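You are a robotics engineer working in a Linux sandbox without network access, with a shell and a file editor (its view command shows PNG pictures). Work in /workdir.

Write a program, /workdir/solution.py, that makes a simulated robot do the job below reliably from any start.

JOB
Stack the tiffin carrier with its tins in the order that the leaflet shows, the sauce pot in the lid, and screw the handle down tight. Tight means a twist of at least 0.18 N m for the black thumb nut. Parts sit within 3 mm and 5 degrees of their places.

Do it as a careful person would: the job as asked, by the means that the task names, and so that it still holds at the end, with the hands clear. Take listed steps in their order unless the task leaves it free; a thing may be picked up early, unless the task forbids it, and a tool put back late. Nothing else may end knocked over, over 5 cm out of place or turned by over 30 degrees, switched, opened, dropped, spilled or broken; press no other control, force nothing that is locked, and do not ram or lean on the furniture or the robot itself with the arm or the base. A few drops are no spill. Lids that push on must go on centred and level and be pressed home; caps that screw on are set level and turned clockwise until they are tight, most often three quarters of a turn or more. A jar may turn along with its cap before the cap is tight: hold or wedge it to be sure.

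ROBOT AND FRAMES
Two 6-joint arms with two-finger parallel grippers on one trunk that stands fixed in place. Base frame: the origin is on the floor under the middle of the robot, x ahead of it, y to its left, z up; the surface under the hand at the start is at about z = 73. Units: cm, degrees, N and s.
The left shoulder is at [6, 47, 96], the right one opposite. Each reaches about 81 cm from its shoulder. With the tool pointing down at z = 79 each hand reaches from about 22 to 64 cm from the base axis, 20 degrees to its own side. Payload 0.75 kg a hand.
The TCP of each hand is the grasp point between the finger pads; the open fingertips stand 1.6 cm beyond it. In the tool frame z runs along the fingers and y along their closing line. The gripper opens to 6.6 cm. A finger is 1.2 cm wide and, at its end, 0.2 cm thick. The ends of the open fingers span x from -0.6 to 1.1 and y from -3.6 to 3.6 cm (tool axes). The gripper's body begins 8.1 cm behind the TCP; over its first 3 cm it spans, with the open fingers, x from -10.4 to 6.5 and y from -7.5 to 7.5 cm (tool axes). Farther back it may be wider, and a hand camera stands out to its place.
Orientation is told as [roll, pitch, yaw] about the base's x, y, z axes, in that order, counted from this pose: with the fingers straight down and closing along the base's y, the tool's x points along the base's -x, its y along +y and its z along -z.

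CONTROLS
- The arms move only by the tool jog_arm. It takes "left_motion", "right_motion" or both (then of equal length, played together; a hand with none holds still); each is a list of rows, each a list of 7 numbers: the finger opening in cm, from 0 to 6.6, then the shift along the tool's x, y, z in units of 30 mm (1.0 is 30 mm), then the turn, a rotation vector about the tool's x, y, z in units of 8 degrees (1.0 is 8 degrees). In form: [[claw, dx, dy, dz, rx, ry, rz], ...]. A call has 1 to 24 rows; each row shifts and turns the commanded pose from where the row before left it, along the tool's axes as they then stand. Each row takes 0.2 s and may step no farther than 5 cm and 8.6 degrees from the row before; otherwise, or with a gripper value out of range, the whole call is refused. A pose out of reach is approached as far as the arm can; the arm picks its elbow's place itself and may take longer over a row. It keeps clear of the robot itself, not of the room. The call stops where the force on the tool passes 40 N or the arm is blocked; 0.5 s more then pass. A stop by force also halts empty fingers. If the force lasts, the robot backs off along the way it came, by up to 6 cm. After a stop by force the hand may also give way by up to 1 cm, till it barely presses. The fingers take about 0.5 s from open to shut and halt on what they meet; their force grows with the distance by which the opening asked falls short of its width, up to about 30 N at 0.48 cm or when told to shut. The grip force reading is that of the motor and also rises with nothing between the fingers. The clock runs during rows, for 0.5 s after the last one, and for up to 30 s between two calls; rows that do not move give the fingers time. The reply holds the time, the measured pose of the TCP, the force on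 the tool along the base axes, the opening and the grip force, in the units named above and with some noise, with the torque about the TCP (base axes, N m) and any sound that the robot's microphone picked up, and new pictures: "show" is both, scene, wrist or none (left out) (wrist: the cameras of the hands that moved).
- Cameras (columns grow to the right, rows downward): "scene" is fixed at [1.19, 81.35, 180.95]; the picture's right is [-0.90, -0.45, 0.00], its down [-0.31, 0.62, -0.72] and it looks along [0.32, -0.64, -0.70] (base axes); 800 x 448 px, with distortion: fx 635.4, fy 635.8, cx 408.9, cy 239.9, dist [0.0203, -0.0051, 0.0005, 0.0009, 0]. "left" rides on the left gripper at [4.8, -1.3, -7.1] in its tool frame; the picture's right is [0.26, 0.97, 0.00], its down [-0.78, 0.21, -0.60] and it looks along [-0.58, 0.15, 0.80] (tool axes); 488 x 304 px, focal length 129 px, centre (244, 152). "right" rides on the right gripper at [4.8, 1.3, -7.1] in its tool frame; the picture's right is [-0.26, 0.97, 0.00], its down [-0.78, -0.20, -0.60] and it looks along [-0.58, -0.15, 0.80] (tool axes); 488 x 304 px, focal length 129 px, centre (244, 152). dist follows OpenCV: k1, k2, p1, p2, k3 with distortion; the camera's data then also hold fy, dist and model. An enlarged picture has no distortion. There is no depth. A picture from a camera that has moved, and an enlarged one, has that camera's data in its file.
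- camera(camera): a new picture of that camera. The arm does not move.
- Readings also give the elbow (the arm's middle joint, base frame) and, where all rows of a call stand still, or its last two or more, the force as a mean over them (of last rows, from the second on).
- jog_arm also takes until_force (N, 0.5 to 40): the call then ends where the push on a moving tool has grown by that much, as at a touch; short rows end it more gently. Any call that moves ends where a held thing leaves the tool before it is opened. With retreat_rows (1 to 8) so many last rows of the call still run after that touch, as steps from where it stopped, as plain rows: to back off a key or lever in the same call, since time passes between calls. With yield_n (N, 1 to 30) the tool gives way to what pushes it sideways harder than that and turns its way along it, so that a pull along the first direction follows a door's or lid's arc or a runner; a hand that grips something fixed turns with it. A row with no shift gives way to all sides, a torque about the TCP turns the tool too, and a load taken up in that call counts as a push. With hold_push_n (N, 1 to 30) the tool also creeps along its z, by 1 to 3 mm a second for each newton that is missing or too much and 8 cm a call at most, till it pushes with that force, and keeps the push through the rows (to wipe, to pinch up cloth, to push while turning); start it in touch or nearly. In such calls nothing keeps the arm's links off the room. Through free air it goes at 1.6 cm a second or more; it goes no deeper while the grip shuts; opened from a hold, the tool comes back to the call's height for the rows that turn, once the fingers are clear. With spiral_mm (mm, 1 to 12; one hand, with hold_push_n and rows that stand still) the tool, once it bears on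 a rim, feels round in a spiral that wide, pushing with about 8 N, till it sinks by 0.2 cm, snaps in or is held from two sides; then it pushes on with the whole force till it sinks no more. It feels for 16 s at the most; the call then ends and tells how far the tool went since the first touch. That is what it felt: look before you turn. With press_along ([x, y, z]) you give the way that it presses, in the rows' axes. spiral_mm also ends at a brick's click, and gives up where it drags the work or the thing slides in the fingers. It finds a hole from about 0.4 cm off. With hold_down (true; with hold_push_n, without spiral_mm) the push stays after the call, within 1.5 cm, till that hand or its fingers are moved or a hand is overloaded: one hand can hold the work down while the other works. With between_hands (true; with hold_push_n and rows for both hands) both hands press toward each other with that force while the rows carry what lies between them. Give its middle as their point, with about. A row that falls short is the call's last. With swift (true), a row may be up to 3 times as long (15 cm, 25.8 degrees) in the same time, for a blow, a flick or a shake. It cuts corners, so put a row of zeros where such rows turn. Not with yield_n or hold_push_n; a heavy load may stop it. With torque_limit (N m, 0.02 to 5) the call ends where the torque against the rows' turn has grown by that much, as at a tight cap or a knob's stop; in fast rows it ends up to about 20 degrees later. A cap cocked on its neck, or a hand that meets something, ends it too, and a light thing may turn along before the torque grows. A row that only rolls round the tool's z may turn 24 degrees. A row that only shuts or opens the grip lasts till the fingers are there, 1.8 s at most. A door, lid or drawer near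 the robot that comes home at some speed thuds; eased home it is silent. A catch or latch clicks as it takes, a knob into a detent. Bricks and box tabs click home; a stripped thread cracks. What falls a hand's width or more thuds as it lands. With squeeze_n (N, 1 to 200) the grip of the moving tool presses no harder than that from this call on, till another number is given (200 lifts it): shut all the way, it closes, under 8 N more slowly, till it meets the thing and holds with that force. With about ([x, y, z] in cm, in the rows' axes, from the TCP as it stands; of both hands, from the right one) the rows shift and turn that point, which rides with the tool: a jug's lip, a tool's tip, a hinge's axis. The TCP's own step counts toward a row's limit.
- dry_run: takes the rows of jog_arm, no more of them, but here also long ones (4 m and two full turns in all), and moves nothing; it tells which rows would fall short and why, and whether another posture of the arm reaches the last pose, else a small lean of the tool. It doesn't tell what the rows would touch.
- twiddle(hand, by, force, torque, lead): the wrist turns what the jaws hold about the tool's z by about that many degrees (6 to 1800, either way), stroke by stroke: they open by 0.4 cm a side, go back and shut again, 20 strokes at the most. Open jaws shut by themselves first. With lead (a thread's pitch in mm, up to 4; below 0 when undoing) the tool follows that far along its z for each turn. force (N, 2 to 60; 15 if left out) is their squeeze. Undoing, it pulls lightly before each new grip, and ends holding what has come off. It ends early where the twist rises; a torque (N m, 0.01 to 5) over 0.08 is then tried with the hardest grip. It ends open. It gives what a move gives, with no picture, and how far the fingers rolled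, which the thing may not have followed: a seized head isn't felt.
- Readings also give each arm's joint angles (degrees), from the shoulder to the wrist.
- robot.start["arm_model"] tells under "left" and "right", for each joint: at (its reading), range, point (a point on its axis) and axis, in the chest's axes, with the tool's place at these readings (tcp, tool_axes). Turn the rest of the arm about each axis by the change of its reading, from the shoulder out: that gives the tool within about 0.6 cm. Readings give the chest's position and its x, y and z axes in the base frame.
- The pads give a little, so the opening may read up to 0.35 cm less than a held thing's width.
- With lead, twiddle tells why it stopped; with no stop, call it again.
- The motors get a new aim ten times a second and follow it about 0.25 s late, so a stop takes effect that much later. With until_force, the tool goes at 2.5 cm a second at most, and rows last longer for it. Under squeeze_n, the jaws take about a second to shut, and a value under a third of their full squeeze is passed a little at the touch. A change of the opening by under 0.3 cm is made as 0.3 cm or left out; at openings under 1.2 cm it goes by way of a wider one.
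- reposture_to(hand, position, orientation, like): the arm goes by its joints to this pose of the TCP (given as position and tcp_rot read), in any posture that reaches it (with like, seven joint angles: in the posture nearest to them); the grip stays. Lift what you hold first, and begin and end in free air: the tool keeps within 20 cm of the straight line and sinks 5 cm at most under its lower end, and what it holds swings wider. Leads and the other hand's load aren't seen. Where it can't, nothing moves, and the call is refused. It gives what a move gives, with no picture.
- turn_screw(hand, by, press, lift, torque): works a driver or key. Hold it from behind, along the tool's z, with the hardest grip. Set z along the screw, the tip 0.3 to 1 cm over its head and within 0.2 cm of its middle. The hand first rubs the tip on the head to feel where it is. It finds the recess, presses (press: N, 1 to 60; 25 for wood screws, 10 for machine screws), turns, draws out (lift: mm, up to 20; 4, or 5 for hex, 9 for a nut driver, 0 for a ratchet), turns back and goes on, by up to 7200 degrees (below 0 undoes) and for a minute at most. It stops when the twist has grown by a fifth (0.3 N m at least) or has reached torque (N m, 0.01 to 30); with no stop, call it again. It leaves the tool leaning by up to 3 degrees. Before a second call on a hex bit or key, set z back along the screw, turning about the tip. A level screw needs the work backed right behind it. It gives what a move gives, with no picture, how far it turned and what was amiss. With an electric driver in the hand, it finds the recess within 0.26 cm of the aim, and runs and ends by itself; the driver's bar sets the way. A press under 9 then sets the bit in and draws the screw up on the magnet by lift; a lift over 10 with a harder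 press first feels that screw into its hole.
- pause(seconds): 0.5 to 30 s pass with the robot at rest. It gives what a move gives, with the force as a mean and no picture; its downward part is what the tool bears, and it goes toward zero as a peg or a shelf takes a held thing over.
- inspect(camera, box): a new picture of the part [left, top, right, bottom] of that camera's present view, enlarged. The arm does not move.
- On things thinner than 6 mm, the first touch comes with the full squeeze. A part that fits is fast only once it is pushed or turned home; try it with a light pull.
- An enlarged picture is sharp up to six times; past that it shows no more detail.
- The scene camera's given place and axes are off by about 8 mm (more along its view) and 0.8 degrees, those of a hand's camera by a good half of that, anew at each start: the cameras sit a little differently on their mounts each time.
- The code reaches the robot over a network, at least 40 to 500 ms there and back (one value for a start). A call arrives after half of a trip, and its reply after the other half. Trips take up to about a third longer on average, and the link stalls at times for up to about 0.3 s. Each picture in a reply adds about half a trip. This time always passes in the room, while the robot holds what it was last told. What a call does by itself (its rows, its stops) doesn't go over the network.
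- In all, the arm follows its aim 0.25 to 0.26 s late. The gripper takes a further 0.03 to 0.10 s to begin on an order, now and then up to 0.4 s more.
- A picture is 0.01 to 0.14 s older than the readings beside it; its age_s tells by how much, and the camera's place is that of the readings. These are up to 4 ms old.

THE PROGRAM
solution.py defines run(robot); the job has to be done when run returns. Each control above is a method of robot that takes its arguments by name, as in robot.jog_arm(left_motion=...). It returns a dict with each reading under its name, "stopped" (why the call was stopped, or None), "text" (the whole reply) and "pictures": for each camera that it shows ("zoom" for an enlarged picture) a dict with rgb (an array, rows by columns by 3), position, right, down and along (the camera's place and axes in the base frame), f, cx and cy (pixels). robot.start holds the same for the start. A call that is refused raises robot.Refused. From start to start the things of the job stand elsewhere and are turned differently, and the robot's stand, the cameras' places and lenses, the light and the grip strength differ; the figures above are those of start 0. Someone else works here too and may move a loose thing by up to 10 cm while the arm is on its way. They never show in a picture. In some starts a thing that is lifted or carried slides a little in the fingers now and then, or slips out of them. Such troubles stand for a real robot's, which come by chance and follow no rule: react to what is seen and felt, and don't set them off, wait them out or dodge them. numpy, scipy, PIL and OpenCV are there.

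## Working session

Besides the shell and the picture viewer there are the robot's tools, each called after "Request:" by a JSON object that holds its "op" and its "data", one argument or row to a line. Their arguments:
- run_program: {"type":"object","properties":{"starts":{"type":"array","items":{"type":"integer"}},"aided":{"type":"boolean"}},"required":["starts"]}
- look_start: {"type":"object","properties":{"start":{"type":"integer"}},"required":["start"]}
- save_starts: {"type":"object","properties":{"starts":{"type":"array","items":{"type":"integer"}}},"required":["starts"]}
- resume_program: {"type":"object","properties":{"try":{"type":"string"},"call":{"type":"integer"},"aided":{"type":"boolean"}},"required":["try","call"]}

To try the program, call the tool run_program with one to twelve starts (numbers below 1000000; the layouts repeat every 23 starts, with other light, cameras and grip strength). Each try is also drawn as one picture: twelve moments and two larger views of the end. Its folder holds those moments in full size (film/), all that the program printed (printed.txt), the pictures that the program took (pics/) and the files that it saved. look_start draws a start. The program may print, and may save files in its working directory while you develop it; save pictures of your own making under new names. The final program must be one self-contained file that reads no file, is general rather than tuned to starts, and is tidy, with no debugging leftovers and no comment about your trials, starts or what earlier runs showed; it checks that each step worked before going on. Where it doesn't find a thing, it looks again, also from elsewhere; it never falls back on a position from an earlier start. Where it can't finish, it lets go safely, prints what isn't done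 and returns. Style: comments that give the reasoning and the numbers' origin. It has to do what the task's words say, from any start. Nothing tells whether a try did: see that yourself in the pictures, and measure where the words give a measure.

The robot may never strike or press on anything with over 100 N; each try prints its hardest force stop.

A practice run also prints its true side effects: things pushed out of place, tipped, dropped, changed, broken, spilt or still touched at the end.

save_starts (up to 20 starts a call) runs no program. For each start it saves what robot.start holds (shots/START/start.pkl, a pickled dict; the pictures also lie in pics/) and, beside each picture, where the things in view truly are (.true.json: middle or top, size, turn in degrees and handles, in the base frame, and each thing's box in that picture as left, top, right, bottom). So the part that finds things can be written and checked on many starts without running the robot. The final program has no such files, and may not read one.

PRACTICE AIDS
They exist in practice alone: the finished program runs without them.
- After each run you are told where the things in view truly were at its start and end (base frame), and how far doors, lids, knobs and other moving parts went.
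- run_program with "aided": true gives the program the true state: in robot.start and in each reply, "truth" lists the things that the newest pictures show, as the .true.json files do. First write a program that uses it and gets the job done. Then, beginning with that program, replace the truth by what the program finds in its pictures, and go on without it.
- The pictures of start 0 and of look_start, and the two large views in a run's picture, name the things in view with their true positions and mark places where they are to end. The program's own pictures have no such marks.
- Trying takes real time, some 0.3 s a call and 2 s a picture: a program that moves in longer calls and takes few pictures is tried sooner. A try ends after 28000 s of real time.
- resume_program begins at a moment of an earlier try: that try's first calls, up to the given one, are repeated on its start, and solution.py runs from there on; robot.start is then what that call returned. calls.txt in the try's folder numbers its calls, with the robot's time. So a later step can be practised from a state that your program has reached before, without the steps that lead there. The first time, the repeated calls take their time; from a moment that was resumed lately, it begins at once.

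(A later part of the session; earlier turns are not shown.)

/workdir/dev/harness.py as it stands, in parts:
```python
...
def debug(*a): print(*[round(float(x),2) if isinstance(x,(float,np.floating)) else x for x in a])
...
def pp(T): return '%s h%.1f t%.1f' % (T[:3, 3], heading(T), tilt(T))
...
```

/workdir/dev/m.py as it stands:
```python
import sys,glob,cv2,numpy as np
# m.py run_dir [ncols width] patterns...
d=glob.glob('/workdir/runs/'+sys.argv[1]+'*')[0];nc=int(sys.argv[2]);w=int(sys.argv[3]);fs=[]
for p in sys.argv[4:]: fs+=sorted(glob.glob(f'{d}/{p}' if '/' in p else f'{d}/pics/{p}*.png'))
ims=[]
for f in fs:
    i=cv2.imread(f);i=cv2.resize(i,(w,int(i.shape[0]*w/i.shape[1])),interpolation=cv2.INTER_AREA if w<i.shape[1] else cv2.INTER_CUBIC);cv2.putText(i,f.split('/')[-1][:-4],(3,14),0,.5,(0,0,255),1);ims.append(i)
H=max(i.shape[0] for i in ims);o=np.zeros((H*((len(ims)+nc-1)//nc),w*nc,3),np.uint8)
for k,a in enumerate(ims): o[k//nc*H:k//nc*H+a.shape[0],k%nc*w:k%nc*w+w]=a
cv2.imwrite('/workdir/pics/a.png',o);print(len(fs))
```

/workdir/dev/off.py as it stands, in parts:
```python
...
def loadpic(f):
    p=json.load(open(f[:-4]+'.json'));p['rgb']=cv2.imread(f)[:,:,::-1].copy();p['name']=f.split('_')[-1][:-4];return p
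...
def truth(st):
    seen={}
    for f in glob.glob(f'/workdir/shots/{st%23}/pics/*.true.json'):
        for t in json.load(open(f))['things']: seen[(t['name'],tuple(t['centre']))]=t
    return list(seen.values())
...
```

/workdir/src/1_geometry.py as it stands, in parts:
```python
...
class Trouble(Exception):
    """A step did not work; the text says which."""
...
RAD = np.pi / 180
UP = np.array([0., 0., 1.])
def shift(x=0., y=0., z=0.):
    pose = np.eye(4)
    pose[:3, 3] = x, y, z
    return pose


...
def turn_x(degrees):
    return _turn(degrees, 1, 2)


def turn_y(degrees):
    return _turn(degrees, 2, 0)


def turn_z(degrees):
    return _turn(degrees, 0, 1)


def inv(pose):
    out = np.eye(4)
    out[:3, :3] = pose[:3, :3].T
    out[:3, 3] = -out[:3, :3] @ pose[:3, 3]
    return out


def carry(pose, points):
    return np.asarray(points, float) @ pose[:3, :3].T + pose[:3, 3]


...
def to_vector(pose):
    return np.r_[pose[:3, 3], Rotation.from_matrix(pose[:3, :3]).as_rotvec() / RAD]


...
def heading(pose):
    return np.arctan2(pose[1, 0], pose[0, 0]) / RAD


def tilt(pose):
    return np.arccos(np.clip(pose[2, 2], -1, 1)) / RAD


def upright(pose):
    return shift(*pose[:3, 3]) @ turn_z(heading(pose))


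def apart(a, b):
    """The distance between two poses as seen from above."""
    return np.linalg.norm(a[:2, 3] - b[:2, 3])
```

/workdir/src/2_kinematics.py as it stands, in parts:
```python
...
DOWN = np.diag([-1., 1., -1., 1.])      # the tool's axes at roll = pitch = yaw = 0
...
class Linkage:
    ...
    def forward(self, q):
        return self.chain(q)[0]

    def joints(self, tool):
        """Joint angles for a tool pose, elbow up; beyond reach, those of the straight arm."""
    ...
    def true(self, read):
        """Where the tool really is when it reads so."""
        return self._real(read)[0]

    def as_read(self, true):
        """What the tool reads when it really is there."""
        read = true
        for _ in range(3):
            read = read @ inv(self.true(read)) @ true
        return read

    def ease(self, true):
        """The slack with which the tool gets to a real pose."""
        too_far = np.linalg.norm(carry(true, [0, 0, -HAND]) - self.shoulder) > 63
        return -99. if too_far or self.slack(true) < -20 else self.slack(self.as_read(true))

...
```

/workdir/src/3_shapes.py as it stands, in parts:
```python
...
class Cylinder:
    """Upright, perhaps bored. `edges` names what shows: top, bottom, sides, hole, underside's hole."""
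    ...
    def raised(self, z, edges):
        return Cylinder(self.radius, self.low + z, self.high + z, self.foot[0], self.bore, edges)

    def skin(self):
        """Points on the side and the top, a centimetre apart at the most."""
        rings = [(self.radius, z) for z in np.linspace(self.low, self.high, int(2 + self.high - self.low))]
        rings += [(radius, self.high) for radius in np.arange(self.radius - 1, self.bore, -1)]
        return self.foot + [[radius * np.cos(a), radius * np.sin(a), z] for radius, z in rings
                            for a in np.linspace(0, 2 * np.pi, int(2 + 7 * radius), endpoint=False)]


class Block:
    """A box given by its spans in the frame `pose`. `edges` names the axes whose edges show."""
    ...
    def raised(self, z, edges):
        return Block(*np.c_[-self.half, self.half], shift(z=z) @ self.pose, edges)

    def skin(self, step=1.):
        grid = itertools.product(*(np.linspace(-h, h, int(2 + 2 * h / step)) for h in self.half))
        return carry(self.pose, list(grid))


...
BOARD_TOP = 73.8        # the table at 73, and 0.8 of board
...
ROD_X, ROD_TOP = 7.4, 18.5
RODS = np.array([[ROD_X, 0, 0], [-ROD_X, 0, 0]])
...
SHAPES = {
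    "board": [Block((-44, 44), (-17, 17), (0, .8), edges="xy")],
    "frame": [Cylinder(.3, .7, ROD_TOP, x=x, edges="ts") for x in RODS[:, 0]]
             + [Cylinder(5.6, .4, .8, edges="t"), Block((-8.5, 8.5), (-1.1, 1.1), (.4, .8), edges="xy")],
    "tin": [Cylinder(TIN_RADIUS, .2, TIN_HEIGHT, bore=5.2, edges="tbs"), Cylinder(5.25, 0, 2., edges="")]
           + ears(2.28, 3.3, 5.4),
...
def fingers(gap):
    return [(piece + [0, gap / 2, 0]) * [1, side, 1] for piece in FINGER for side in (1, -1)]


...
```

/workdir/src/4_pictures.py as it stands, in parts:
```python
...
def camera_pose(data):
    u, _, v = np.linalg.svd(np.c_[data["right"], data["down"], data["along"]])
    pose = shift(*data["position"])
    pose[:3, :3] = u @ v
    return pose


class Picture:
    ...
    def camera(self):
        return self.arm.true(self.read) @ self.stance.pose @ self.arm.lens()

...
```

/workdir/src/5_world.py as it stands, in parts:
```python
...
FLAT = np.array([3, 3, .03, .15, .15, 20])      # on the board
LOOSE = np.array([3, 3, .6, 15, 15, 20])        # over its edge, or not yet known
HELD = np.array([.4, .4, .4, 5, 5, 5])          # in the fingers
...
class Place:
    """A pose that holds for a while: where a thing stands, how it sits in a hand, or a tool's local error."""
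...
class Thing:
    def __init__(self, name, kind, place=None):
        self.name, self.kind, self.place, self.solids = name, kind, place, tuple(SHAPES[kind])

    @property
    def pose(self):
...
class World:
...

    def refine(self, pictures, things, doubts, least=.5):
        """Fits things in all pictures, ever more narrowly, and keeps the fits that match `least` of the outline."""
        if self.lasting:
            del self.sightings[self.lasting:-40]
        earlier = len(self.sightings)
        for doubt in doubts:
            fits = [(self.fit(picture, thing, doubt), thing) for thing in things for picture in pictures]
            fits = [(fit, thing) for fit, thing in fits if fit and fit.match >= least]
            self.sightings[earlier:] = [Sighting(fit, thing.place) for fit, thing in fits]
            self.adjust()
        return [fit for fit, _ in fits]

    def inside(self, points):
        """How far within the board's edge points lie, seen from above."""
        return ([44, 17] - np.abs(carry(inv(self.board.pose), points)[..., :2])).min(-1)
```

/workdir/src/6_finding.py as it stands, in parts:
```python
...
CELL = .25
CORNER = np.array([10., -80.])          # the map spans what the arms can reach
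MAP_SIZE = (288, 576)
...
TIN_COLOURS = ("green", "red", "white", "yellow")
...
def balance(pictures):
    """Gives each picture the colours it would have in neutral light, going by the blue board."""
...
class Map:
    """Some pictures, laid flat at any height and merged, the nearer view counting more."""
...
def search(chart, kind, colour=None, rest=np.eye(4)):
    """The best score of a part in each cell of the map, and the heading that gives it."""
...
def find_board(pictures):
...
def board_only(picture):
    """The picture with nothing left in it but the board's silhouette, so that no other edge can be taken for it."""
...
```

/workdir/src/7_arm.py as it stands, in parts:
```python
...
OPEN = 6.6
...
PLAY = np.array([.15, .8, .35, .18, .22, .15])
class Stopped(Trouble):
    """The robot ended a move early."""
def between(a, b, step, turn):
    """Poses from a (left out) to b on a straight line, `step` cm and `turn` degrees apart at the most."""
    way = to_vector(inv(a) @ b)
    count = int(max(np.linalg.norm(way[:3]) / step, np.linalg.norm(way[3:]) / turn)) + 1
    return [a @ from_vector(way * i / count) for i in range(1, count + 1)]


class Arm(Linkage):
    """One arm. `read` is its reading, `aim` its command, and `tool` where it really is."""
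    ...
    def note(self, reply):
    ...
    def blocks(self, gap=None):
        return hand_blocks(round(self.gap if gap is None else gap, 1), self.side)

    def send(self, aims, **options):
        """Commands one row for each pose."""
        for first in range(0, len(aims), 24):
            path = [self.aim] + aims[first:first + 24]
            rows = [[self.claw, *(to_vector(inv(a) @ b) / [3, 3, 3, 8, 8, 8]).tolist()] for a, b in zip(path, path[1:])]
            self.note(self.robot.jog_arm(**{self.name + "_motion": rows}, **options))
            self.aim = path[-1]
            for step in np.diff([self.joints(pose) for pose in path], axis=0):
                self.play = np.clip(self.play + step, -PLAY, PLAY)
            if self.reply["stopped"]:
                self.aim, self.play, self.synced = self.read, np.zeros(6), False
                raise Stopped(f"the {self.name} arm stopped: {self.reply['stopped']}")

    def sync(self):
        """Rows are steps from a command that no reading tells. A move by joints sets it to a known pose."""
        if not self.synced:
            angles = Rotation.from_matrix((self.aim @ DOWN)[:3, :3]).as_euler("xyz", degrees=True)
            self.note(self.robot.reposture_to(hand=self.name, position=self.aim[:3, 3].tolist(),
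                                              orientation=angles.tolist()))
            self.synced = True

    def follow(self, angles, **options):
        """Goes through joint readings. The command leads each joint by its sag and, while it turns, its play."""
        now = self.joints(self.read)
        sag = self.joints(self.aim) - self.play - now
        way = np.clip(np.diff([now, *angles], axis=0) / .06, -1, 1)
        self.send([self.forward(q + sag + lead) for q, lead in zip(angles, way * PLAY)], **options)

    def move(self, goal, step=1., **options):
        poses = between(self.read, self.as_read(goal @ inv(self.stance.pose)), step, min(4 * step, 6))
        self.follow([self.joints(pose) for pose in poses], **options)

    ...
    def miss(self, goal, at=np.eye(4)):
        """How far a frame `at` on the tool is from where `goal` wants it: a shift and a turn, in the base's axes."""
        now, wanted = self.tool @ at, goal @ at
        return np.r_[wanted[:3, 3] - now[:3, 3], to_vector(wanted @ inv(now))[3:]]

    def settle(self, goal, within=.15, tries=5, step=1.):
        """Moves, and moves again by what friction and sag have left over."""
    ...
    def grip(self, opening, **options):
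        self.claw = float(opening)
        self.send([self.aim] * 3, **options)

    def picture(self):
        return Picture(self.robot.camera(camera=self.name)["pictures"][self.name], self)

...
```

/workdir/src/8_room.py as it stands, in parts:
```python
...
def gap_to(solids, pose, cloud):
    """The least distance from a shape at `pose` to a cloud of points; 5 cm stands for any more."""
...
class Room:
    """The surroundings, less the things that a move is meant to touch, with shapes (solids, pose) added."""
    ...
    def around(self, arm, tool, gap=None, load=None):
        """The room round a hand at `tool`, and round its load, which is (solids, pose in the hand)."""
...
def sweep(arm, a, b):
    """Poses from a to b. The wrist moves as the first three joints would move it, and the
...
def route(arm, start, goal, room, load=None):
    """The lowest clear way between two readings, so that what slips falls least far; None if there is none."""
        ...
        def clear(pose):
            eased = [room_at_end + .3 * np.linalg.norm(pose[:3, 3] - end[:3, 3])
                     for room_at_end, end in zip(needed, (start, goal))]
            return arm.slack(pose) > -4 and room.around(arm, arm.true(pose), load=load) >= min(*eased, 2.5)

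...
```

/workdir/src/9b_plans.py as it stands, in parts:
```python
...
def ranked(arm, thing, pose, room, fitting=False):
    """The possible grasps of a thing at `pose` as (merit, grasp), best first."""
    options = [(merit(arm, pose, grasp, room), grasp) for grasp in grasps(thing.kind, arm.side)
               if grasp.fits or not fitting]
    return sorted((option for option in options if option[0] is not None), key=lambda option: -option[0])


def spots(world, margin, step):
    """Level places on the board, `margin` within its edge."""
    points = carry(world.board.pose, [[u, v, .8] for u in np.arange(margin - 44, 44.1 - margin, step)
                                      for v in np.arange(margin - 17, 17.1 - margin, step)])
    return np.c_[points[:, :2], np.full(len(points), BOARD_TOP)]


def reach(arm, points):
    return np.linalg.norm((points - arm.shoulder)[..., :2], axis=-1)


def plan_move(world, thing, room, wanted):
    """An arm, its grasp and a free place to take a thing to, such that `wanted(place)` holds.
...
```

```bash
cd /workdir && cat > src/9a_scout.py <<'E'
# ---------------------------------------------------------------------------
# Looking round
# ---------------------------------------------------------------------------

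PARKED = np.array([0., -30., 110., 0., 100., 0.])       # joints: the hand high up, ahead of its shoulder
# Views of the right arm that cover its half of the table from above the rods, with the wrist
# turned enough to tell its errors apart: the TCP's place, its heading, and leans ahead and aside.
VIEWS = [((31, -42, 103), 0, 0, 0), ((51, -42, 103), 0, 8, 0), ((44, -30, 102), 100, 0, 12),
         ((50, -17, 103), 15, 15, 0), ((46, -13, 103), 15, 52, 0), ((33, -13, 103), 0, 0, -8),
         ((42, -26, 102), -75, 0, -10)]
PARTS = [(colour + " tin", "tin") for colour in TIN_COLOURS] + [
    ("lid", "lid"), ("frame", "frame"), ("pot", "pot"), ("handle", "handle"), ("nut 1", "nut"), ("nut 2", "nut")]
GRID = np.dstack([*(np.indices(MAP_SIZE) * CELL + CORNER[:, None, None]), np.full(MAP_SIZE, BOARD_TOP)])
PADS = shift(.2, 0, 1.)         # the middle of the fingertips' hold, in the tool's frame
# How a held thing may have swung or slid there, in steps that one fit can bridge.
SLIPS = [shift(), turn_x(6), turn_x(-6), shift(z=.6), shift(x=.6), shift(x=-.6)] + [
    turn(sign * angle) for angle in (8, 16, 24) for turn in (turn_y, turn_z) for sign in (1, -1)]


class Lost(Trouble):
    """A thing is not where it was believed to be."""

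    def __init__(self, thing):
        super().__init__(f"the {thing.name} is not where it was")
        self.thing = thing


def view_pose(arm, place, yaw, ahead, aside):
    return (shift(*np.multiply(place, [1, arm.side, 1])) @ turn_z(arm.side * yaw) @ turn_y(-ahead)
            @ turn_x(arm.side * aside) @ DOWN)


def feet(thing, pose):
    """Points that must be on the board for a thing to stand flat on it."""
    return carry(pose, RODS if thing.kind == "handle" else np.zeros((1, 3)))


def moved_by(thing, pose):
    """How far another pose would take a thing, seen from above; round things have no heading."""
    points = RODS * (thing.kind not in ("pot", "nut"))
    return np.linalg.norm((carry(pose, points) - carry(thing.pose, points))[:, :2], axis=1).max()


class Scout:
    """Finds the things and keeps track of them."""

    def __init__(self, robot):
        self.left, self.right = self.arms = [Arm(robot, "left"), Arm(robot, "right")]
        self.world = World(self.arms)
        self.part = {name: Thing(name, kind) for name, kind in PARTS}
        self.frame = self.part["frame"]

    def load(self, arm):
        return next((thing for thing in self.world.things if thing.place.hand is arm), None)

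    def other(self, arm):
        return self.left if arm is self.right else self.right

    def travel(self, arm, goal):
        """Takes a hand, with its load, to about a pose, clear of everything."""
        thing, other = self.load(arm), self.other(arm)
        room = Room(self.world, thing, added=[(other.blocks(), other.tool)])
        arm.sync()
        poses = route(arm, arm.read, arm.as_read(goal), room, thing and (thing.solids, thing.place.pose))
        if poses is None:
            raise Trouble(f"the {arm.name} hand finds no clear way")
        arm.follow([arm.joints(pose) for pose in poses])

    def park(self, arm):
        if np.abs(arm.joints(arm.read) - PARKED).max() > 5:
            self.travel(arm, arm.true(arm.forward(PARKED)))

    def survey(self):
        for arm in self.arms:
            # Tipping the shoulder back lifts the hand, also from the edge of its reach.
            arm.send(sweep(arm, arm.aim, arm.forward(arm.joints(arm.aim) + [0, -10, 0, 0, 5, 0])))
        pictures = []
        for arm in (self.right, self.left):
            arm.send(sweep(arm, arm.aim, arm.forward(PARKED)))
            arm.sync()
        for arm in self.arms:
            for view in VIEWS:
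                arm.send(sweep(arm, arm.aim, view_pose(arm, *view)))
                pictures.append(arm.picture())
            arm.send(sweep(arm, arm.aim, arm.forward(PARKED)))
        self.calibrate(pictures)
        chart = Map(pictures)
        missing = [thing for thing in self.part.values() if not self.find(thing, chart)]
        self.world.lasting = len(self.world.sightings)
        for thing in missing:
            self.seek(thing)

    def calibrate(self, pictures):
        """The board's straight edges, seen in many postures, give the arms' errors."""
        world = self.world
        balance(pictures)
        world.board = Thing("board", "board", Place(find_board(pictures), [3, 3, .01, .02, .02, 3]))
        world.things.append(world.board)
        world.refine([board_only(picture) for picture in pictures], [world.board], (6, 6, 3), .25)
        world.sightings.clear()
        if len(world.refine(pictures, [world.board], (1.5, .7), .25)) < len(pictures) / 2:
            raise Trouble("the board's edges don't match the pictures")

    def stand(self, thing, pose):
        """Gives a thing a new place; away from the board's edge it stands flat."""
        if self.world.inside(feet(thing, pose)).min() > .8 and tilt(pose) < 5 and abs(pose[2, 3] - BOARD_TOP) < .4:
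            thing.place = Place(shift(z=BOARD_TOP - pose[2, 3]) @ upright(pose), FLAT)
        else:
            thing.place = Place(pose, LOOSE)

    def find(self, thing, chart):
        """Searches a map for a thing, where nothing else is known to be."""
        world = self.world
        if thing in world.things:
            world.things.remove(thing)
        score, headings = search(chart, *thing.top)
        free = world.inside(GRID) > -13
        for other in world.things:
            if other is not world.board and not other.place.hand:
                taken = {"nut": 2.2, "pot": 3, "handle": 1.5}.get(other.kind, 5.5)
                free &= np.linalg.norm(GRID[..., :2] - other.pose[:2, 3], axis=2) > taken
        cell = np.unravel_index(np.where(free, score, -9).argmax(), MAP_SIZE)
        if score[cell] < .75:
            debug("not found", thing.name, score[cell])
            return False
        thing.place = Place(shift(*GRID[cell]) @ turn_z(headings[cell]), LOOSE)
        world.refine(chart.pictures, [thing], (1.2, .8), .4)
        rough = thing.place
        self.stand(thing, thing.pose)
        world.sightings = [sighting for sighting in world.sightings if sighting.place is not rough]
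        matches = [fit.match for fit in world.refine(chart.pictures, [thing], (.5,), .4)]
        debug("found", thing.name, score[cell], pp(thing.pose), np.array(matches))
        if max(matches, default=0) < .7:
            return False
        world.things.append(thing)
        return True

    def seek(self, thing):
        """Looks for a thing from one view after another, beginning where it was last seen."""
        last = thing.pose if thing.place else self.world.board.pose
        if thing in self.world.things:
            self.world.things.remove(thing)
        views = [(arm, view_pose(arm, *view)) for arm in self.arms if not self.load(arm) for view in VIEWS]
        pictures = []
        for arm, view in sorted(views, key=lambda item: apart(item[1], last)):
            if not self.load(self.other(arm)):
                self.park(self.other(arm))
            self.travel(arm, view)
            pictures.append(arm.picture())
            if self.find(thing, Map(pictures)):
                return
        raise Trouble(f"the {thing.name} is not to be seen")

    def confirm(self, thing, pictures):
        """Measures a standing thing anew. False if it was moved; it has then been found again."""
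        fits = [fit for picture in pictures if (fit := self.world.trial(picture, thing, (1., .4)))]
        best = max(fits, key=lambda fit: fit.match, default=None)
        if best and best.match > .72:
            found = best.picture.camera() @ best.found
            moved = moved_by(thing, found)
            if moved > .3:
                self.stand(thing, found)
            self.world.refine(pictures, [thing], (.4,))
            debug("confirm", thing.name, best.match, "moved", moved, pp(thing.pose))
            return moved < 1.5
        debug("confirm failed", thing.name, best and best.match)
        if not self.find(thing, Map(pictures)):
            raise Lost(thing)
        return False

    def track(self, thing, pictures):
        """Measures how a held thing sits in the fingers."""
        hand, best = thing.place.hand, (0, None)
        for slip in SLIPS:
            pose = hand.tool @ PADS @ slip @ inv(PADS) @ thing.place.pose
            fits = [fit for picture in pictures if (fit := self.world.trial(picture, thing, (.6, .25), pose))]
            for fit in fits:
                if fit.match > best[0]:
                    best = fit.match, fit.picture.camera() @ fit.found
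            if best[0] > .86:
                break
        if best[0] < .5:
            raise Lost(thing)
        before = thing.place.pose
        thing.place = Place(inv(hand.tool) @ best[1], HELD, hand)
        self.world.refine(pictures, [thing], (.3,), .4)
        debug("track", thing.name, best[0], to_vector(inv(PADS) @ thing.place.pose @ inv(before) @ PADS))


E
cat > src/9c_worker.py <<'E'
# ---------------------------------------------------------------------------
# Taking things and putting them down
# ---------------------------------------------------------------------------

class Worker(Scout):
    def pick(self, arm, thing, grasp):
        """Takes a thing. False if it turns out to stand elsewhere, so that the grasp must be chosen anew."""
        self.park(self.other(arm)) if self.in_the_way(arm, thing.pose) else None
        arm.claw = OPEN
        self.travel(arm, shift(z=ABOVE) @ thing.pose @ grasp.pose)
        if not self.confirm(thing, [arm.picture()]):
            return False
        arm.claw = grasp.opening
        arm.settle(shift(z=2.5) @ thing.pose @ grasp.pose, .3, 2)
        if not self.confirm(thing, [arm.picture()]):
            return False
        goal = thing.pose @ grasp.pose
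        arm.settle(shift(z=1) @ goal, .2, 3)
        arm.settle(goal, step=.5)
        debug("at", thing.name, arm.miss(goal), arm.force)
        arm.grip(0)
        debug("shut", arm.gap, grasp.width, arm.miss(goal))
        if not grasp.width - .45 < arm.gap < grasp.width + .3 or arm.gap < .12:
            self.withdraw(arm, grasp.opening)
            raise Trouble(f"the fingers missed the {thing.name}")
        self.grasp[arm] = grasp
        thing.place = Place(inv(arm.tool) @ thing.pose, HELD, arm)
        arm.settle(shift(z=3) @ arm.tool, .5, 2, .5)
        self.track(thing, [arm.picture()])
        return True

    def in_the_way(self, arm, pose):
        return apart(self.other(arm).tool, pose) < 30

    def withdraw(self, arm, opening, height=ABOVE):
        arm.grip(opening)
        arm.move(shift(z=height) @ arm.tool)

    def put(self, arm, place):
        thing = self.load(arm)
        self.travel(arm, shift(z=2.5) @ place @ inv(thing.place.pose))
        self.track(thing, [arm.picture()])
        goal = place @ inv(thing.place.pose)
        arm.settle(shift(z=.8) @ goal, .3, 3)
        arm.settle(goal, .2, 2, .3)
        debug("put", thing.name, arm.miss(goal), arm.force)
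        self.stand(thing, thing.pose)
        self.withdraw(arm, self.grasp[arm].opening)
        arm.grip(OPEN)
        self.confirm(thing, [arm.picture()])

    def relocate(self, thing, wanted, added=()):
        plan = plan_move(self.world, thing, Room(self.world, thing, added=added), wanted)
        if not plan:
            raise Trouble(f"there is no way to move the {thing.name}")
        arm, grasp, place = plan
        debug("relocate", thing.name, arm.name, pp(place), grasp.cost)
        if self.pick(arm, thing, grasp):
            self.park(self.other(arm)) if self.in_the_way(arm, place) else None
            self.put(arm, place)

    def fetch(self, thing):
        """Gets a thing into the right hand, held so that it can go onto the carrier."""
        arm = self.right
        for _ in range(6):
            if self.load(arm) is thing:
                return
            room = Room(self.world, thing)
            options = ranked(arm, thing, thing.pose, room, fitting=True)
            if options:
                self.pick(arm, thing, options[0][1])
            else:
                self.relocate(thing, lambda place: max((m for m, _ in ranked(arm, thing, place, room, True)), default=None))
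        raise Trouble(f"the {thing.name} could not be taken")


E
python - <<'E'
import re
p='/workdir/src/5_world.py';s=open(p).read()
s=s.replace('''        self.name, self.kind, self.place, self.solids = name, kind, place, tuple(SHAPES[kind])
''','''        self.name, self.kind, self.place, self.solids = name, kind, place, tuple(SHAPES[kind])
        self.top = kind, name.split()[0], shift()       # what shows from above: its kind, colour and pose
''')
s=s.replace('''    def refine(self''','''    def trial(self, picture, thing, doubts, pose=None):
        """Fits ever more narrowly, without any effect on what is known."""
        for doubt in doubts:
            fit = self.fit(picture, thing, doubt, pose)
            if not fit:
                break
            pose = picture.camera() @ fit.found
        return fit

    def refine(self''')
open(p,'w').write(s)
p='/workdir/src/7_arm.py';s=open(p).read()
old=s[s.index('    def send('):s.index('    def sync(')]
new='''    def send(self, aims, **options):
        """Commands a row for each pose, or more where it would pass a row's limits of 5 cm and 8.6 degrees."""
        aims = [pose for a, b in zip([self.aim] + aims, aims) for pose in between(a, b, 4.8, 8.4)]
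        for first in range(0, len(aims), 24):
            path, sag = [self.aim] + aims[first:first + 24], self.sag()
            rows = [[self.claw, *(to_vector(inv(a) @ b) / [3, 3, 3, 8, 8, 8]).tolist()] for a, b in zip(path, path[1:])]
            self.note(self.robot.jog_arm(**{self.name + "_motion": rows}, **options))
            self.aim = path[-1]
            for step in np.diff([self.joints(pose) for pose in path], axis=0):
                self.play = np.clip(self.play + step, -PLAY, PLAY)
            if self.reply["stopped"]:
                self.guess_aim(sag)
                raise Stopped(f"the {self.name} arm stopped: {self.reply['stopped']}")

    def sag(self):
        """How far the joints' commands are ahead of them on account of the weight that they bear."""
        return self.joints(self.aim) - self.play - self.joints(self.read)

    def guess_aim(self, sag):
        """After a call that chose its own end, the command is known only roughly."""
        self.aim, self.play, self.synced = self.forward(self.joints(self.read) + sag), np.zeros(6), False

'''
s=s.replace(old,new)
s=s.replace('''        now = self.joints(self.read)
        sag = self.joints(self.aim) - self.play - now
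        way = np.clip(np.diff([now, *angles], axis=0) / .06, -1, 1)
        self.send([self.forward(q + sag + lead) for q, lead in zip(angles, way * PLAY)], **options)
''','''        way = np.clip(np.diff([self.joints(self.read), *angles], axis=0) / .06, -1, 1)
        self.send([self.forward(q) for q in angles + way * PLAY + self.sag()], **options)
''')
open(p,'w').write(s)
E
cat > dev/sim.py <<'E'
# kinematic mock of the whole job with perfect perception
from off import *
NAMES={'green':'green tin','red ':'red tin','white':'white tin','yellow':'yellow tin','lid':'lid','frame':'frame','pot':'pot','handle':'handle','nut':'nut'}
class Mock:
    def __init__(s,st): s.start=pickle.load(open(f'/workdir/shots/{st}/start.pkl','rb'));s.n=0
def make(cls,st,upright_only=True):
    job=cls(Mock(st));W=job.world;k=0
    for t in truth(st):
        if 'board' in t['name']:
            W.board=Thing('board','board',Place(shift(*t['centre'][:2],73)@turn_z(t['yaw']),FLAT));W.things.append(W.board)
    for t in truth(st):
        for a,b in NAMES.items():
            if a in t['name'] and 'leaflet' not in t['name']:
                if b=='nut': k+=1;b='nut %d'%k
                th=job.part[b];P=shift(*t['centre'])@turn_z(t['yaw'])
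                if t['tilt']>45 and not upright_only: P=P@turn_x(t['tilt'])
                th.place=Place(P@shift(z=-t['size'][2]/2),FLAT);W.things.append(th)
    for a in job.arms:
        def send(aims,a=a,**k):
            a.aim=a.read=aims[-1];a.gap=a.claw;a.robot.n+=1
        a.send=send;a.synced=True;a.aim=a.read=a.forward(PARKED)
        a.follow=lambda q,a=a,**k:a.send([a.forward(x) for x in q]) if len(q) else None
        a.picture=lambda:None
    job.confirm=lambda *a:True;job.track=lambda *a:None
    return job
E
```

```text
(no output)
```

```bash
cd /workdir && cat > src/9d_fitter.py <<'E'
# ---------------------------------------------------------------------------
# Fitting the parts. The right hand does it; the left one's camera watches from the side.
# ---------------------------------------------------------------------------

HOLE = {"tin": 2.28, "lid": .13, "handle": 0., "nut": 0.}       # the holes' lower ends, over a part's underside
RISE = {"tin": 3.4, "lid": .9, "handle": .41}       # how much higher the next part sits
FULL_CARRIER = (Cylinder(5.6, 0, 15), Block((-8.5, 8.5), (-1.1, 1.1), (0, ROD_TOP)))


def camera_at(arm, eye, target):
    """The tool's pose that puts its camera at `eye`, with `target` 22 degrees off its axis, away from the fingers."""
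    along = (target - eye) / np.linalg.norm(target - eye)
    down = UP - along * along[2]        # the camera hangs below the hand, so its picture is upside down
    down /= np.linalg.norm(down)
    pose = shift(*eye)
    pose[:3, :3] = np.c_[np.cross(down, along), down, along]
    return pose @ turn_x(-22) @ inv(arm.mount)


def crowds(thing, pose, points):
    """Whether a thing at `pose` is too near a carrier at each of `points` for a hand to get at both.

    The hand's body is 6.5 cm deep on its slimmest side; a tin can be taken by its far wall.
    """
    cloud = carry(pose, skin(thing.solids))[::4, :2]
    nearest = np.linalg.norm(cloud - points[:, None, :2], axis=2).min(1)
    return nearest < (9.5 if thing.kind == "tin" else 12.5)


class Fitter(Worker):
    def __init__(self, robot):
        super().__init__(robot)
        self.grasp, self.level = {}, .8

    def loose(self):
        return [thing for thing in self.world.things if thing not in (self.frame, self.world.board)]

    def in_reach(self, pose):
        """With the tool upright over a rod, the right arm is all but straight at 55 cm."""
        spans = reach(self.right, carry(pose, RODS))
        return spans.max() < 55 and spans.min() > 36 and np.ptp(spans) < 7 and tilt(pose) < 2

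    def work_places(self):
        """Places for the frame where the right hand gets at both rods, the least crowded first."""
        arm = self.right
        points = spots(self.world, 6.5, 1.)
        points = points[np.abs(reach(arm, points) - 46) < 5.5]
        cost = 10. * sum(crowds(thing, thing.pose, points) for thing in self.loose())
        # Beyond y = -9 the carrier takes room from the strip in which one hand leaves things for the other.
        cost = cost + .2 * np.linalg.norm(points - self.frame.pose[:3, 3], axis=1) + (points[:, 1] + 9).clip(0)
        for point in points[np.argsort(cost)[:40]]:
            x, y, _ = point - arm.shoulder
            yield from (shift(*point) @ turn_z(np.arctan2(y, x) / RAD + angle) for angle in (80, 260))

    def set_up(self):
        """Brings the frame within reach, after clearing a place for it."""
        arm, frame = self.right, self.frame
        for _ in range(8):
            if self.in_reach(frame.pose):
                return
            room = Room(self.world, frame)
            picks = ranked(arm, frame, frame.pose, room)
            plan = next(((grasp, place) for place in self.work_places() for _, grasp in picks
                         if min(arm.ease(shift(z=z) @ place @ grasp.pose) for z in (0, ABOVE)) > 5
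                         and abs(arm.joints(place @ grasp.pose)[5] - arm.joints(frame.pose @ grasp.pose)[5]) < 90), None)
            if not plan:
                raise Trouble("the frame is out of reach")
            grasp, place = plan
            debug("work place", pp(place), grasp.cost)
            blockers = [thing for thing in self.loose() if crowds(thing, thing.pose, place[None, :3, 3])[0]]
            if blockers:
                self.clear(blockers[0], place)
            elif self.pick(arm, frame, grasp):
                self.put(arm, place)
        raise Trouble("the frame could not be brought within reach")

    def clear(self, thing, carrier):
        """Moves a thing away from the carrier's place, if possible to where it can be taken for fitting."""
        added = [(FULL_CARRIER, carrier)]
        room = Room(self.world, thing, added=added)

        def wanted(place):
            if not crowds(thing, place, carrier[None, :3, 3])[0]:
                return max((merit for merit, _ in ranked(self.right, thing, place, room, True)), default=-3)

        self.relocate(thing, wanted, added)

    def watch(self):
        """Brings the left camera to where it sees the rod that the right hand hides from its own."""
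        arm, top = self.left, carry(self.frame.pose, [0, 0, ROD_TOP])
        line = heading(self.frame.pose) % 180
        views = [camera_at(arm, top + carry(turn_z(line - aside) @ turn_y(-above), [27, 0, 0]), top - 5 * UP)
                 for aside in (37, 47, 27) for above in (15, 25)]
        view = next((view for view in views if arm.ease(view) > 5), None)
        if view is None:
            raise Trouble("the left camera can't be brought to the carrier")
        if np.linalg.norm(arm.miss(view)[:3]) > 4:
            arm.claw = OPEN
            self.travel(arm, view)

    def seat_of(self, thing, height):
        """A part's pose on the carrier at some height, turned the way that suits the hand best."""
        poses = [upright(self.frame.pose) @ shift(z=height) @ turn_z(angle) for angle in (0, 180)]
        return max(poses, key=lambda pose: self.right.ease(pose @ inv(thing.place.pose)))

    def add_to_carrier(self, thing, pose):
        self.world.things.remove(thing)
        height = pose[2, 3] - self.frame.pose[2, 3]
        self.frame.solids += tuple(solid.raised(height, solid.edges) for solid in thing.solids)
        self.level += RISE.get(thing.kind, 0)


E
cat > dev/t4.py <<'E'
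from sim import *
import sys
class M(Fitter):
    def pick(s,arm,thing,grasp):
        if s.in_the_way(arm,thing.pose): s.park(s.other(arm))
        arm.claw=OPEN;s.travel(arm,shift(z=ABOVE)@thing.pose@grasp.pose);s.grasp[arm]=grasp
        arm.read=arm.aim=thing.pose@grasp.pose;thing.place=Place(inv(arm.tool)@thing.pose,HELD,arm);arm.claw=arm.gap=grasp.width
        arm.read=arm.aim=shift(z=3)@arm.read;return True
    def put(s,arm,place):
        th=s.load(arm);s.travel(arm,shift(z=2.5)@place@inv(th.place.pose));th.place=Place(place,FLAT);arm.claw=arm.gap=OPEN
        arm.read=arm.aim=shift(z=2.5)@arm.read;s.log.append('%s>%s(%.0f,%.0f)'%(th.name[:3],arm.name[0],*place[:2,3]))
    def go(s):
        s.set_up()
        for n in ('green tin','red tin','white tin','yellow tin','lid','pot','handle','nut 1','nut 2'):
            t=s.part[n];s.fetch(t);s.watch();a=s.right
            if t.kind=='nut':
                P=max((s.frame.pose@shift(RODS[int(n[-1])-1,0],0,ROD_TOP+2)@turn_z(k) for k in range(0,360,30)),key=lambda p:a.ease(p@inv(t.place.pose)))
            else: P=s.seat_of(t,ROD_TOP+2.5-HOLE.get(t.kind,0))
            s.travel(a,P@inv(t.place.pose));s.ease.append(round(a.ease(a.tool)))
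            if t.kind in('nut','pot'): s.world.things.remove(t)
            else: s.add_to_carrier(t,s.seat_of(t,s.level))
            a.claw=a.gap=OPEN
import builtins
g=globals()
import off;off.debug=lambda*a:None
for st in map(int,sys.argv[1:]):
    j=make(M,st);j.log=[];j.ease=[];t0=time.time()
    try: j.go();r='ok'
    except Trouble as e: r=str(e)
    print(st,r,' '.join(j.log),min(j.ease,default=0),'%.0fs'%(time.time()-t0),flush=True)
E
cd dev; export OMP_NUM_THREADS=1; (python t4.py 0 1 2 3 4 5 6 7 8 9 10 11 > /tmp/a.txt 2>&1 &  python t4.py 12 13 14 15 16 17 18 19 20 21 22 >/tmp/b.txt 2>&1; wait); cat /tmp/a.txt /tmp/b.txt
```

```text
0 the left hand finds no clear way gre>r(37,-28) fra>r(46,-15) 0 2s
1 there is no way to move the nut 1  0 1s
2 there is no way to move the red tin fra>r(40,-9) 41 3s
3 the left camera can't be brought to the carrier fra>r(48,-27) 0 0s
4 the left hand finds no clear way fra>r(43,-12) 0 0s
5 there is no way to move the red tin fra>r(40,-9) 41 3s
6 the left hand finds no clear way fra>r(41,-10) 41 1s
7 the left hand finds no clear way fra>r(42,-11) gre>r(33,-30) red>r(35,-24) yel>r(33,-28) 41 9s
8 the left hand finds no clear way fra>r(46,-15) 0 0s
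9 the left hand finds no clear way fra>r(44,-13) 0 0s
10 the left hand finds no clear way gre>r(48,-37) fra>r(46,-15) 0 2s
11 the right hand finds no clear way fra>r(42,-11) 0 1s
12 there is no way to move the nut 1  0 1s
13 the left hand finds no clear way fra>r(47,-17) 0 0s
14 there is no way to move the red tin gre>r(32,-29) fra>r(42,-11) 41 5s
15 there is no way to move the yellow tin  0 1s
16 there is no way to move the red tin fra>r(42,-11) 41 2s
17 the left hand finds no clear way fra>r(42,-11) 41 2s
18 there is no way to move the red tin fra>r(42,-11) 41 3s
19 the left hand finds no clear way fra>r(45,-14) 0 0s
20 there is no way to move the red tin fra>r(40,-9) 41 4s
21 the left hand finds no clear way fra>r(47,-17) 0 0s
22 there is no way to move the red tin fra>r(42,-11) 41 3s
```

```bash
cd /workdir/dev && cat > t5.py <<'E'
import sys;sys.argv=sys.argv[:1]
exec(open('t4.py').read())
j=make(M,4);j.log=[];j.ease=[]
j.set_up();j.fetch(j.part['green tin'])
arm=j.left;top=carry(j.frame.pose,[0,0,ROD_TOP]);line=heading(j.frame.pose)%180;print(pp(j.frame.pose))
for aside in (37,47,27):
  for above in (15,25):
    v=camera_at(arm, top + carry(turn_z(line - aside) @ turn_y(-above), [27, 0, 0]), top - 5 * UP)
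    room=Room(j.world);print(aside,above,v[:3,3],arm.joints(v),room.around(arm,v))
v=camera_at(arm, top + carry(turn_z(line - 37) @ turn_y(-15), [27, 0, 0]), top - 5 * UP)
for p in sweep(arm,arm.read,v): print(p[:3,3],arm.joints(p),round(room.around(arm,p),1))
j=make(M,5);j.log=[];j.ease=[]
j.set_up();t=j.part['red tin'];room=Room(j.world,t)
print([(round(m,1),g.pose[:3,3]) for m,g in ranked(j.left,t,t.pose,room)][:5])
for pt in ((36,3),(40,5),(44,4),(34,4)):
  for ang in (0,45,90,135):
    P=shift(*pt,73.8)@turn_z(ang);print(pt,ang,len(ranked(j.left,t,P,room)),len(ranked(j.right,t,P,room,True)),round(gap_to(t.solids,P,room.cloud),1))
E
python t5.py
```

```text
[ 43.  -11.8  73.8] h-56.4 t0.0
37 15 [44.    5.62 98.59] [-33.7   25.37  82.63 -54.13  55.52 100.31] 5.0
37 25 [ 43.92   4.23 101.65] [-37.36  26.88  69.66 -38.06  63.11  82.43] 5.0
47 15 [47.01  5.18 98.59] [-31.    36.15  64.25 -51.72  69.91 101.87] 5.0
47 25 [ 46.69   3.83 101.65] [-34.7   38.17  50.41 -39.27  77.23  87.66] 5.0
27 15 [40.96  5.53 98.59] [-38.2   17.19  95.6  -55.75  41.65  95.11] 5.0
27 25 [ 41.12   4.15 101.65] [-41.47  18.98  82.15 -34.7   51.13  72.3 ] 5.0
[ 27.54  46.81 110.  ] [ -1.3  -27.87 108.95   0.81  97.13   3.05] -3.7
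[ 29.37  46.45 109.78] [ -2.59 -25.74 107.89   1.4   94.18   6.02] -3.4
[ 31.21  45.92 109.54] [ -3.89 -23.61 106.84   1.77  91.15   8.92] -3.0
[ 33.05  45.23 109.29] [ -5.18 -21.48 105.79   1.91  88.08  11.79] -2.4
[ 34.86  44.38 109.01] [ -6.48 -19.35 104.74   1.82  84.97  14.65] -1.6
[ 36.63  43.36 108.71] [ -7.78 -17.22 103.68   1.5   81.86  17.53] -0.7
[ 38.33  42.18 108.4 ] [ -9.07 -15.09 102.63   0.95  78.76  20.44] 0.4
[ 39.96  40.86 108.06] [-10.37 -12.96 101.58   0.15  75.69  23.41] 1.5
[ 41.5   39.38 107.71] [-11.66 -10.83 100.53  -0.91  72.68  26.48] 2.8
[ 42.93  37.77 107.33] [-12.96  -8.7   99.47  -2.23  69.74  29.67] 4.2
[ 44.23  36.04 106.93] [-14.26  -6.58  98.42  -3.83  66.91  33.  ] 5.0
[ 45.4   34.19 106.52] [-15.55  -4.45  97.37  -5.72  64.21  36.5 ] 5.0
[ 46.41  32.25 106.08] [-16.85  -2.32  96.32  -7.92  61.67  40.2 ] 5.0
[ 47.27  30.22 105.62] [-18.15  -0.19  95.26 -10.43  59.32  44.12] 5.0
[ 47.97  28.12 105.14] [-19.44   1.94  94.21 -13.25  57.19  48.26] 5.0
[ 48.48  25.98 104.65] [-20.74   4.07  93.16 -16.37  55.31  52.63] 5.0
[ 48.82  23.8  104.13] [-22.03   6.2   92.11 -19.78  53.73  57.23] 5.0
[ 48.98  21.61 103.59] [-23.33   8.33  91.05 -23.45  52.47  62.01] 5.0
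[ 48.96  19.42 103.03] [-24.63  10.46  90.   -27.32  51.55  66.95] 5.0
[ 48.75  17.25 102.45] [-25.92  12.59  88.95 -31.34  51.    71.99] 5.0
[ 48.37  15.12 101.86] [-27.22  14.72  87.9  -35.42  50.84  77.05] 5.0
[ 47.81  13.05 101.24] [-28.51  16.85  86.84 -39.48  51.05  82.07] 5.0
[ 47.09  11.05 100.61] [-29.81  18.98  85.79 -43.45  51.65  86.96] 5.0
[46.21  9.13 99.95] [-31.11  21.11  84.74 -47.26  52.61  91.67] 5.0
[45.17  7.32 99.28] [-32.4   23.24  83.69 -50.83  53.91  96.13] 5.0
[44.    5.62 98.59] [-33.7   25.37  82.63 -54.13  55.52 100.31] 5.0
[(4.4, array([-2.51, -4.74,  3.75])), (4.4, array([-3.65, -3.93,  3.75])), (4.3, array([-1.19, -5.23,  3.75])), (4.3, array([-4.54, -2.85,  3.75])), (4.2, array([ 0.2 , -5.36,  3.75]))]
(36, 3) 0 45 0 0.0
(36, 3) 45 60 0 0.0
(36, 3) 90 68 1 0.0
(36, 3) 135 58 0 0.0
(40, 5) 0 50 0 1.7
(40, 5) 45 60 0 1.5
(40, 5) 90 48 0 1.5
(40, 5) 135 73 0 0.0
(44, 4) 0 65 0 2.3
(44, 4) 45 75 0 1.8
(44, 4) 90 63 0 1.5
(44, 4) 135 64 0 2.3
(34, 4) 0 40 0 0.0
(34, 4) 45 59 0 0.0
(34, 4) 90 77 1 0.0
(34, 4) 135 55 0 0.0
```

```bash
cd /workdir && python dev/m.py 013_start13 3 520 000_scene 006 008 011 013 016 019 022 026
```

```text
8
```

View /workdir/pics/a.png

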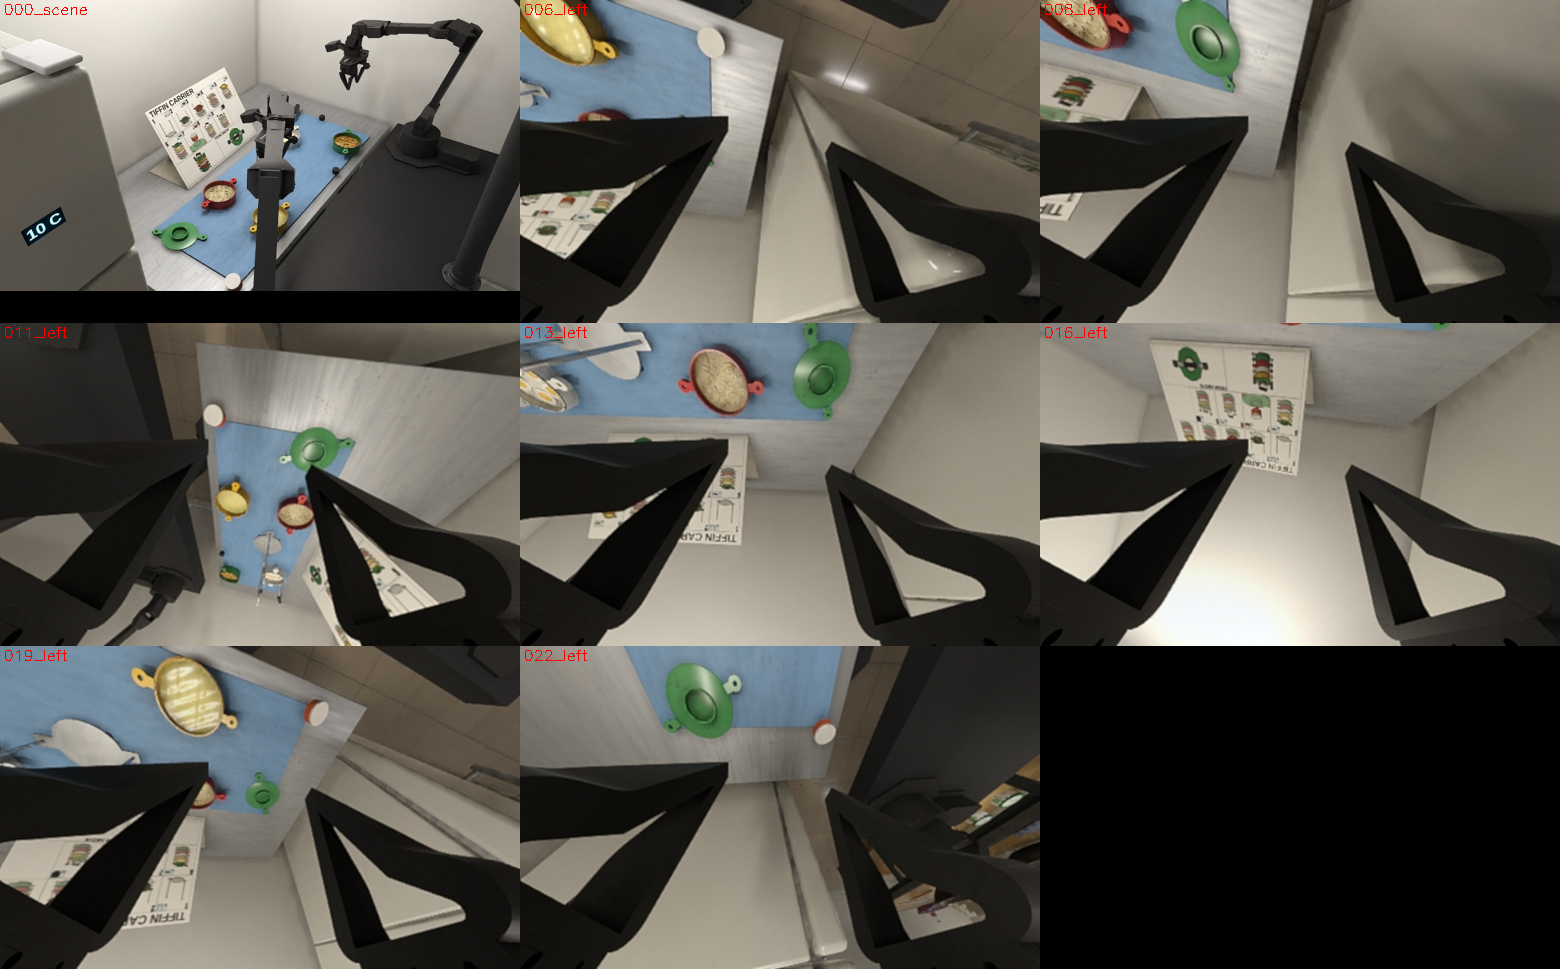

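```bash
cd /workdir/dev && cat > t6.py <<'E'
from off import *
def ray(f,u,v,k=520/488):
    p=loadpic(f);C=camera_pose(p);d=C[:3,:3]@[(u/k-p['cx'])/p['f'],(v/k-p['cy'])/p['f'],1];return C[:3,3],d
def hit(f,u,v,z,**k):
    o,d=ray(f,u,v,**k);return o+d*(z-o[2])/d[2]
R='/workdir/runs/013_start13/pics/'
print('counter corner',hit(R+'006_left.png',783-520,40,73),hit(R+'019_left.png',366,708-646,73),hit(R+'022_left.png',828-520,778-646,73))
print('fridge foot',hit(R+'006_left.png',790-520,75,0))
# front vertical edge of the fridge: plane through camera
def plane(f,a,b):
    o,d=ray(f,*a);_,e=ray(f,*b);n=np.cross(d,e);n/=np.linalg.norm(n);return n,n@o
P=[plane(R+'006_left.png',(790-520,78),(828-520,150)),plane(R+'019_left.png',(340,738-646),(518,850-646)),plane(R+'022_left.png',(778-520,785-646),(815-520,950-646))]
print(P);A=np.array([p[0][:2] for p in P]);b=np.array([p[1]-p[0][2]*90 for p in P]);print(np.linalg.lstsq(A,b,rcond=None)[0])
E
python t6.py; cd ..; python - <<'E'
import cv2,numpy as np
ims=[cv2.resize(cv2.imread(f'/workdir/shots/{s}/pics/000_scene.png'),(480,269),interpolation=cv2.INTER_AREA) for s in (13,3,5,6,11,17)]
cv2.imwrite('/workdir/pics/a.png',np.vstack([np.hstack(ims[:3]),np.hstack(ims[3:])]))
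E
```

```text
counter corner [22.73 39.92 73.  ] [22.17 40.86 73.  ] [22.03 40.09 73.  ]
fridge foot [32.04 47.64  0.  ]
[(array([ 0.75, -0.66,  0.01]), -6.692072523024225), (array([ 0.98, -0.17, -0.09]), 15.855386579067835), (array([ 0.98,  0.18, -0.06]), 40.314499745465845)]
[35.2  52.11]
```

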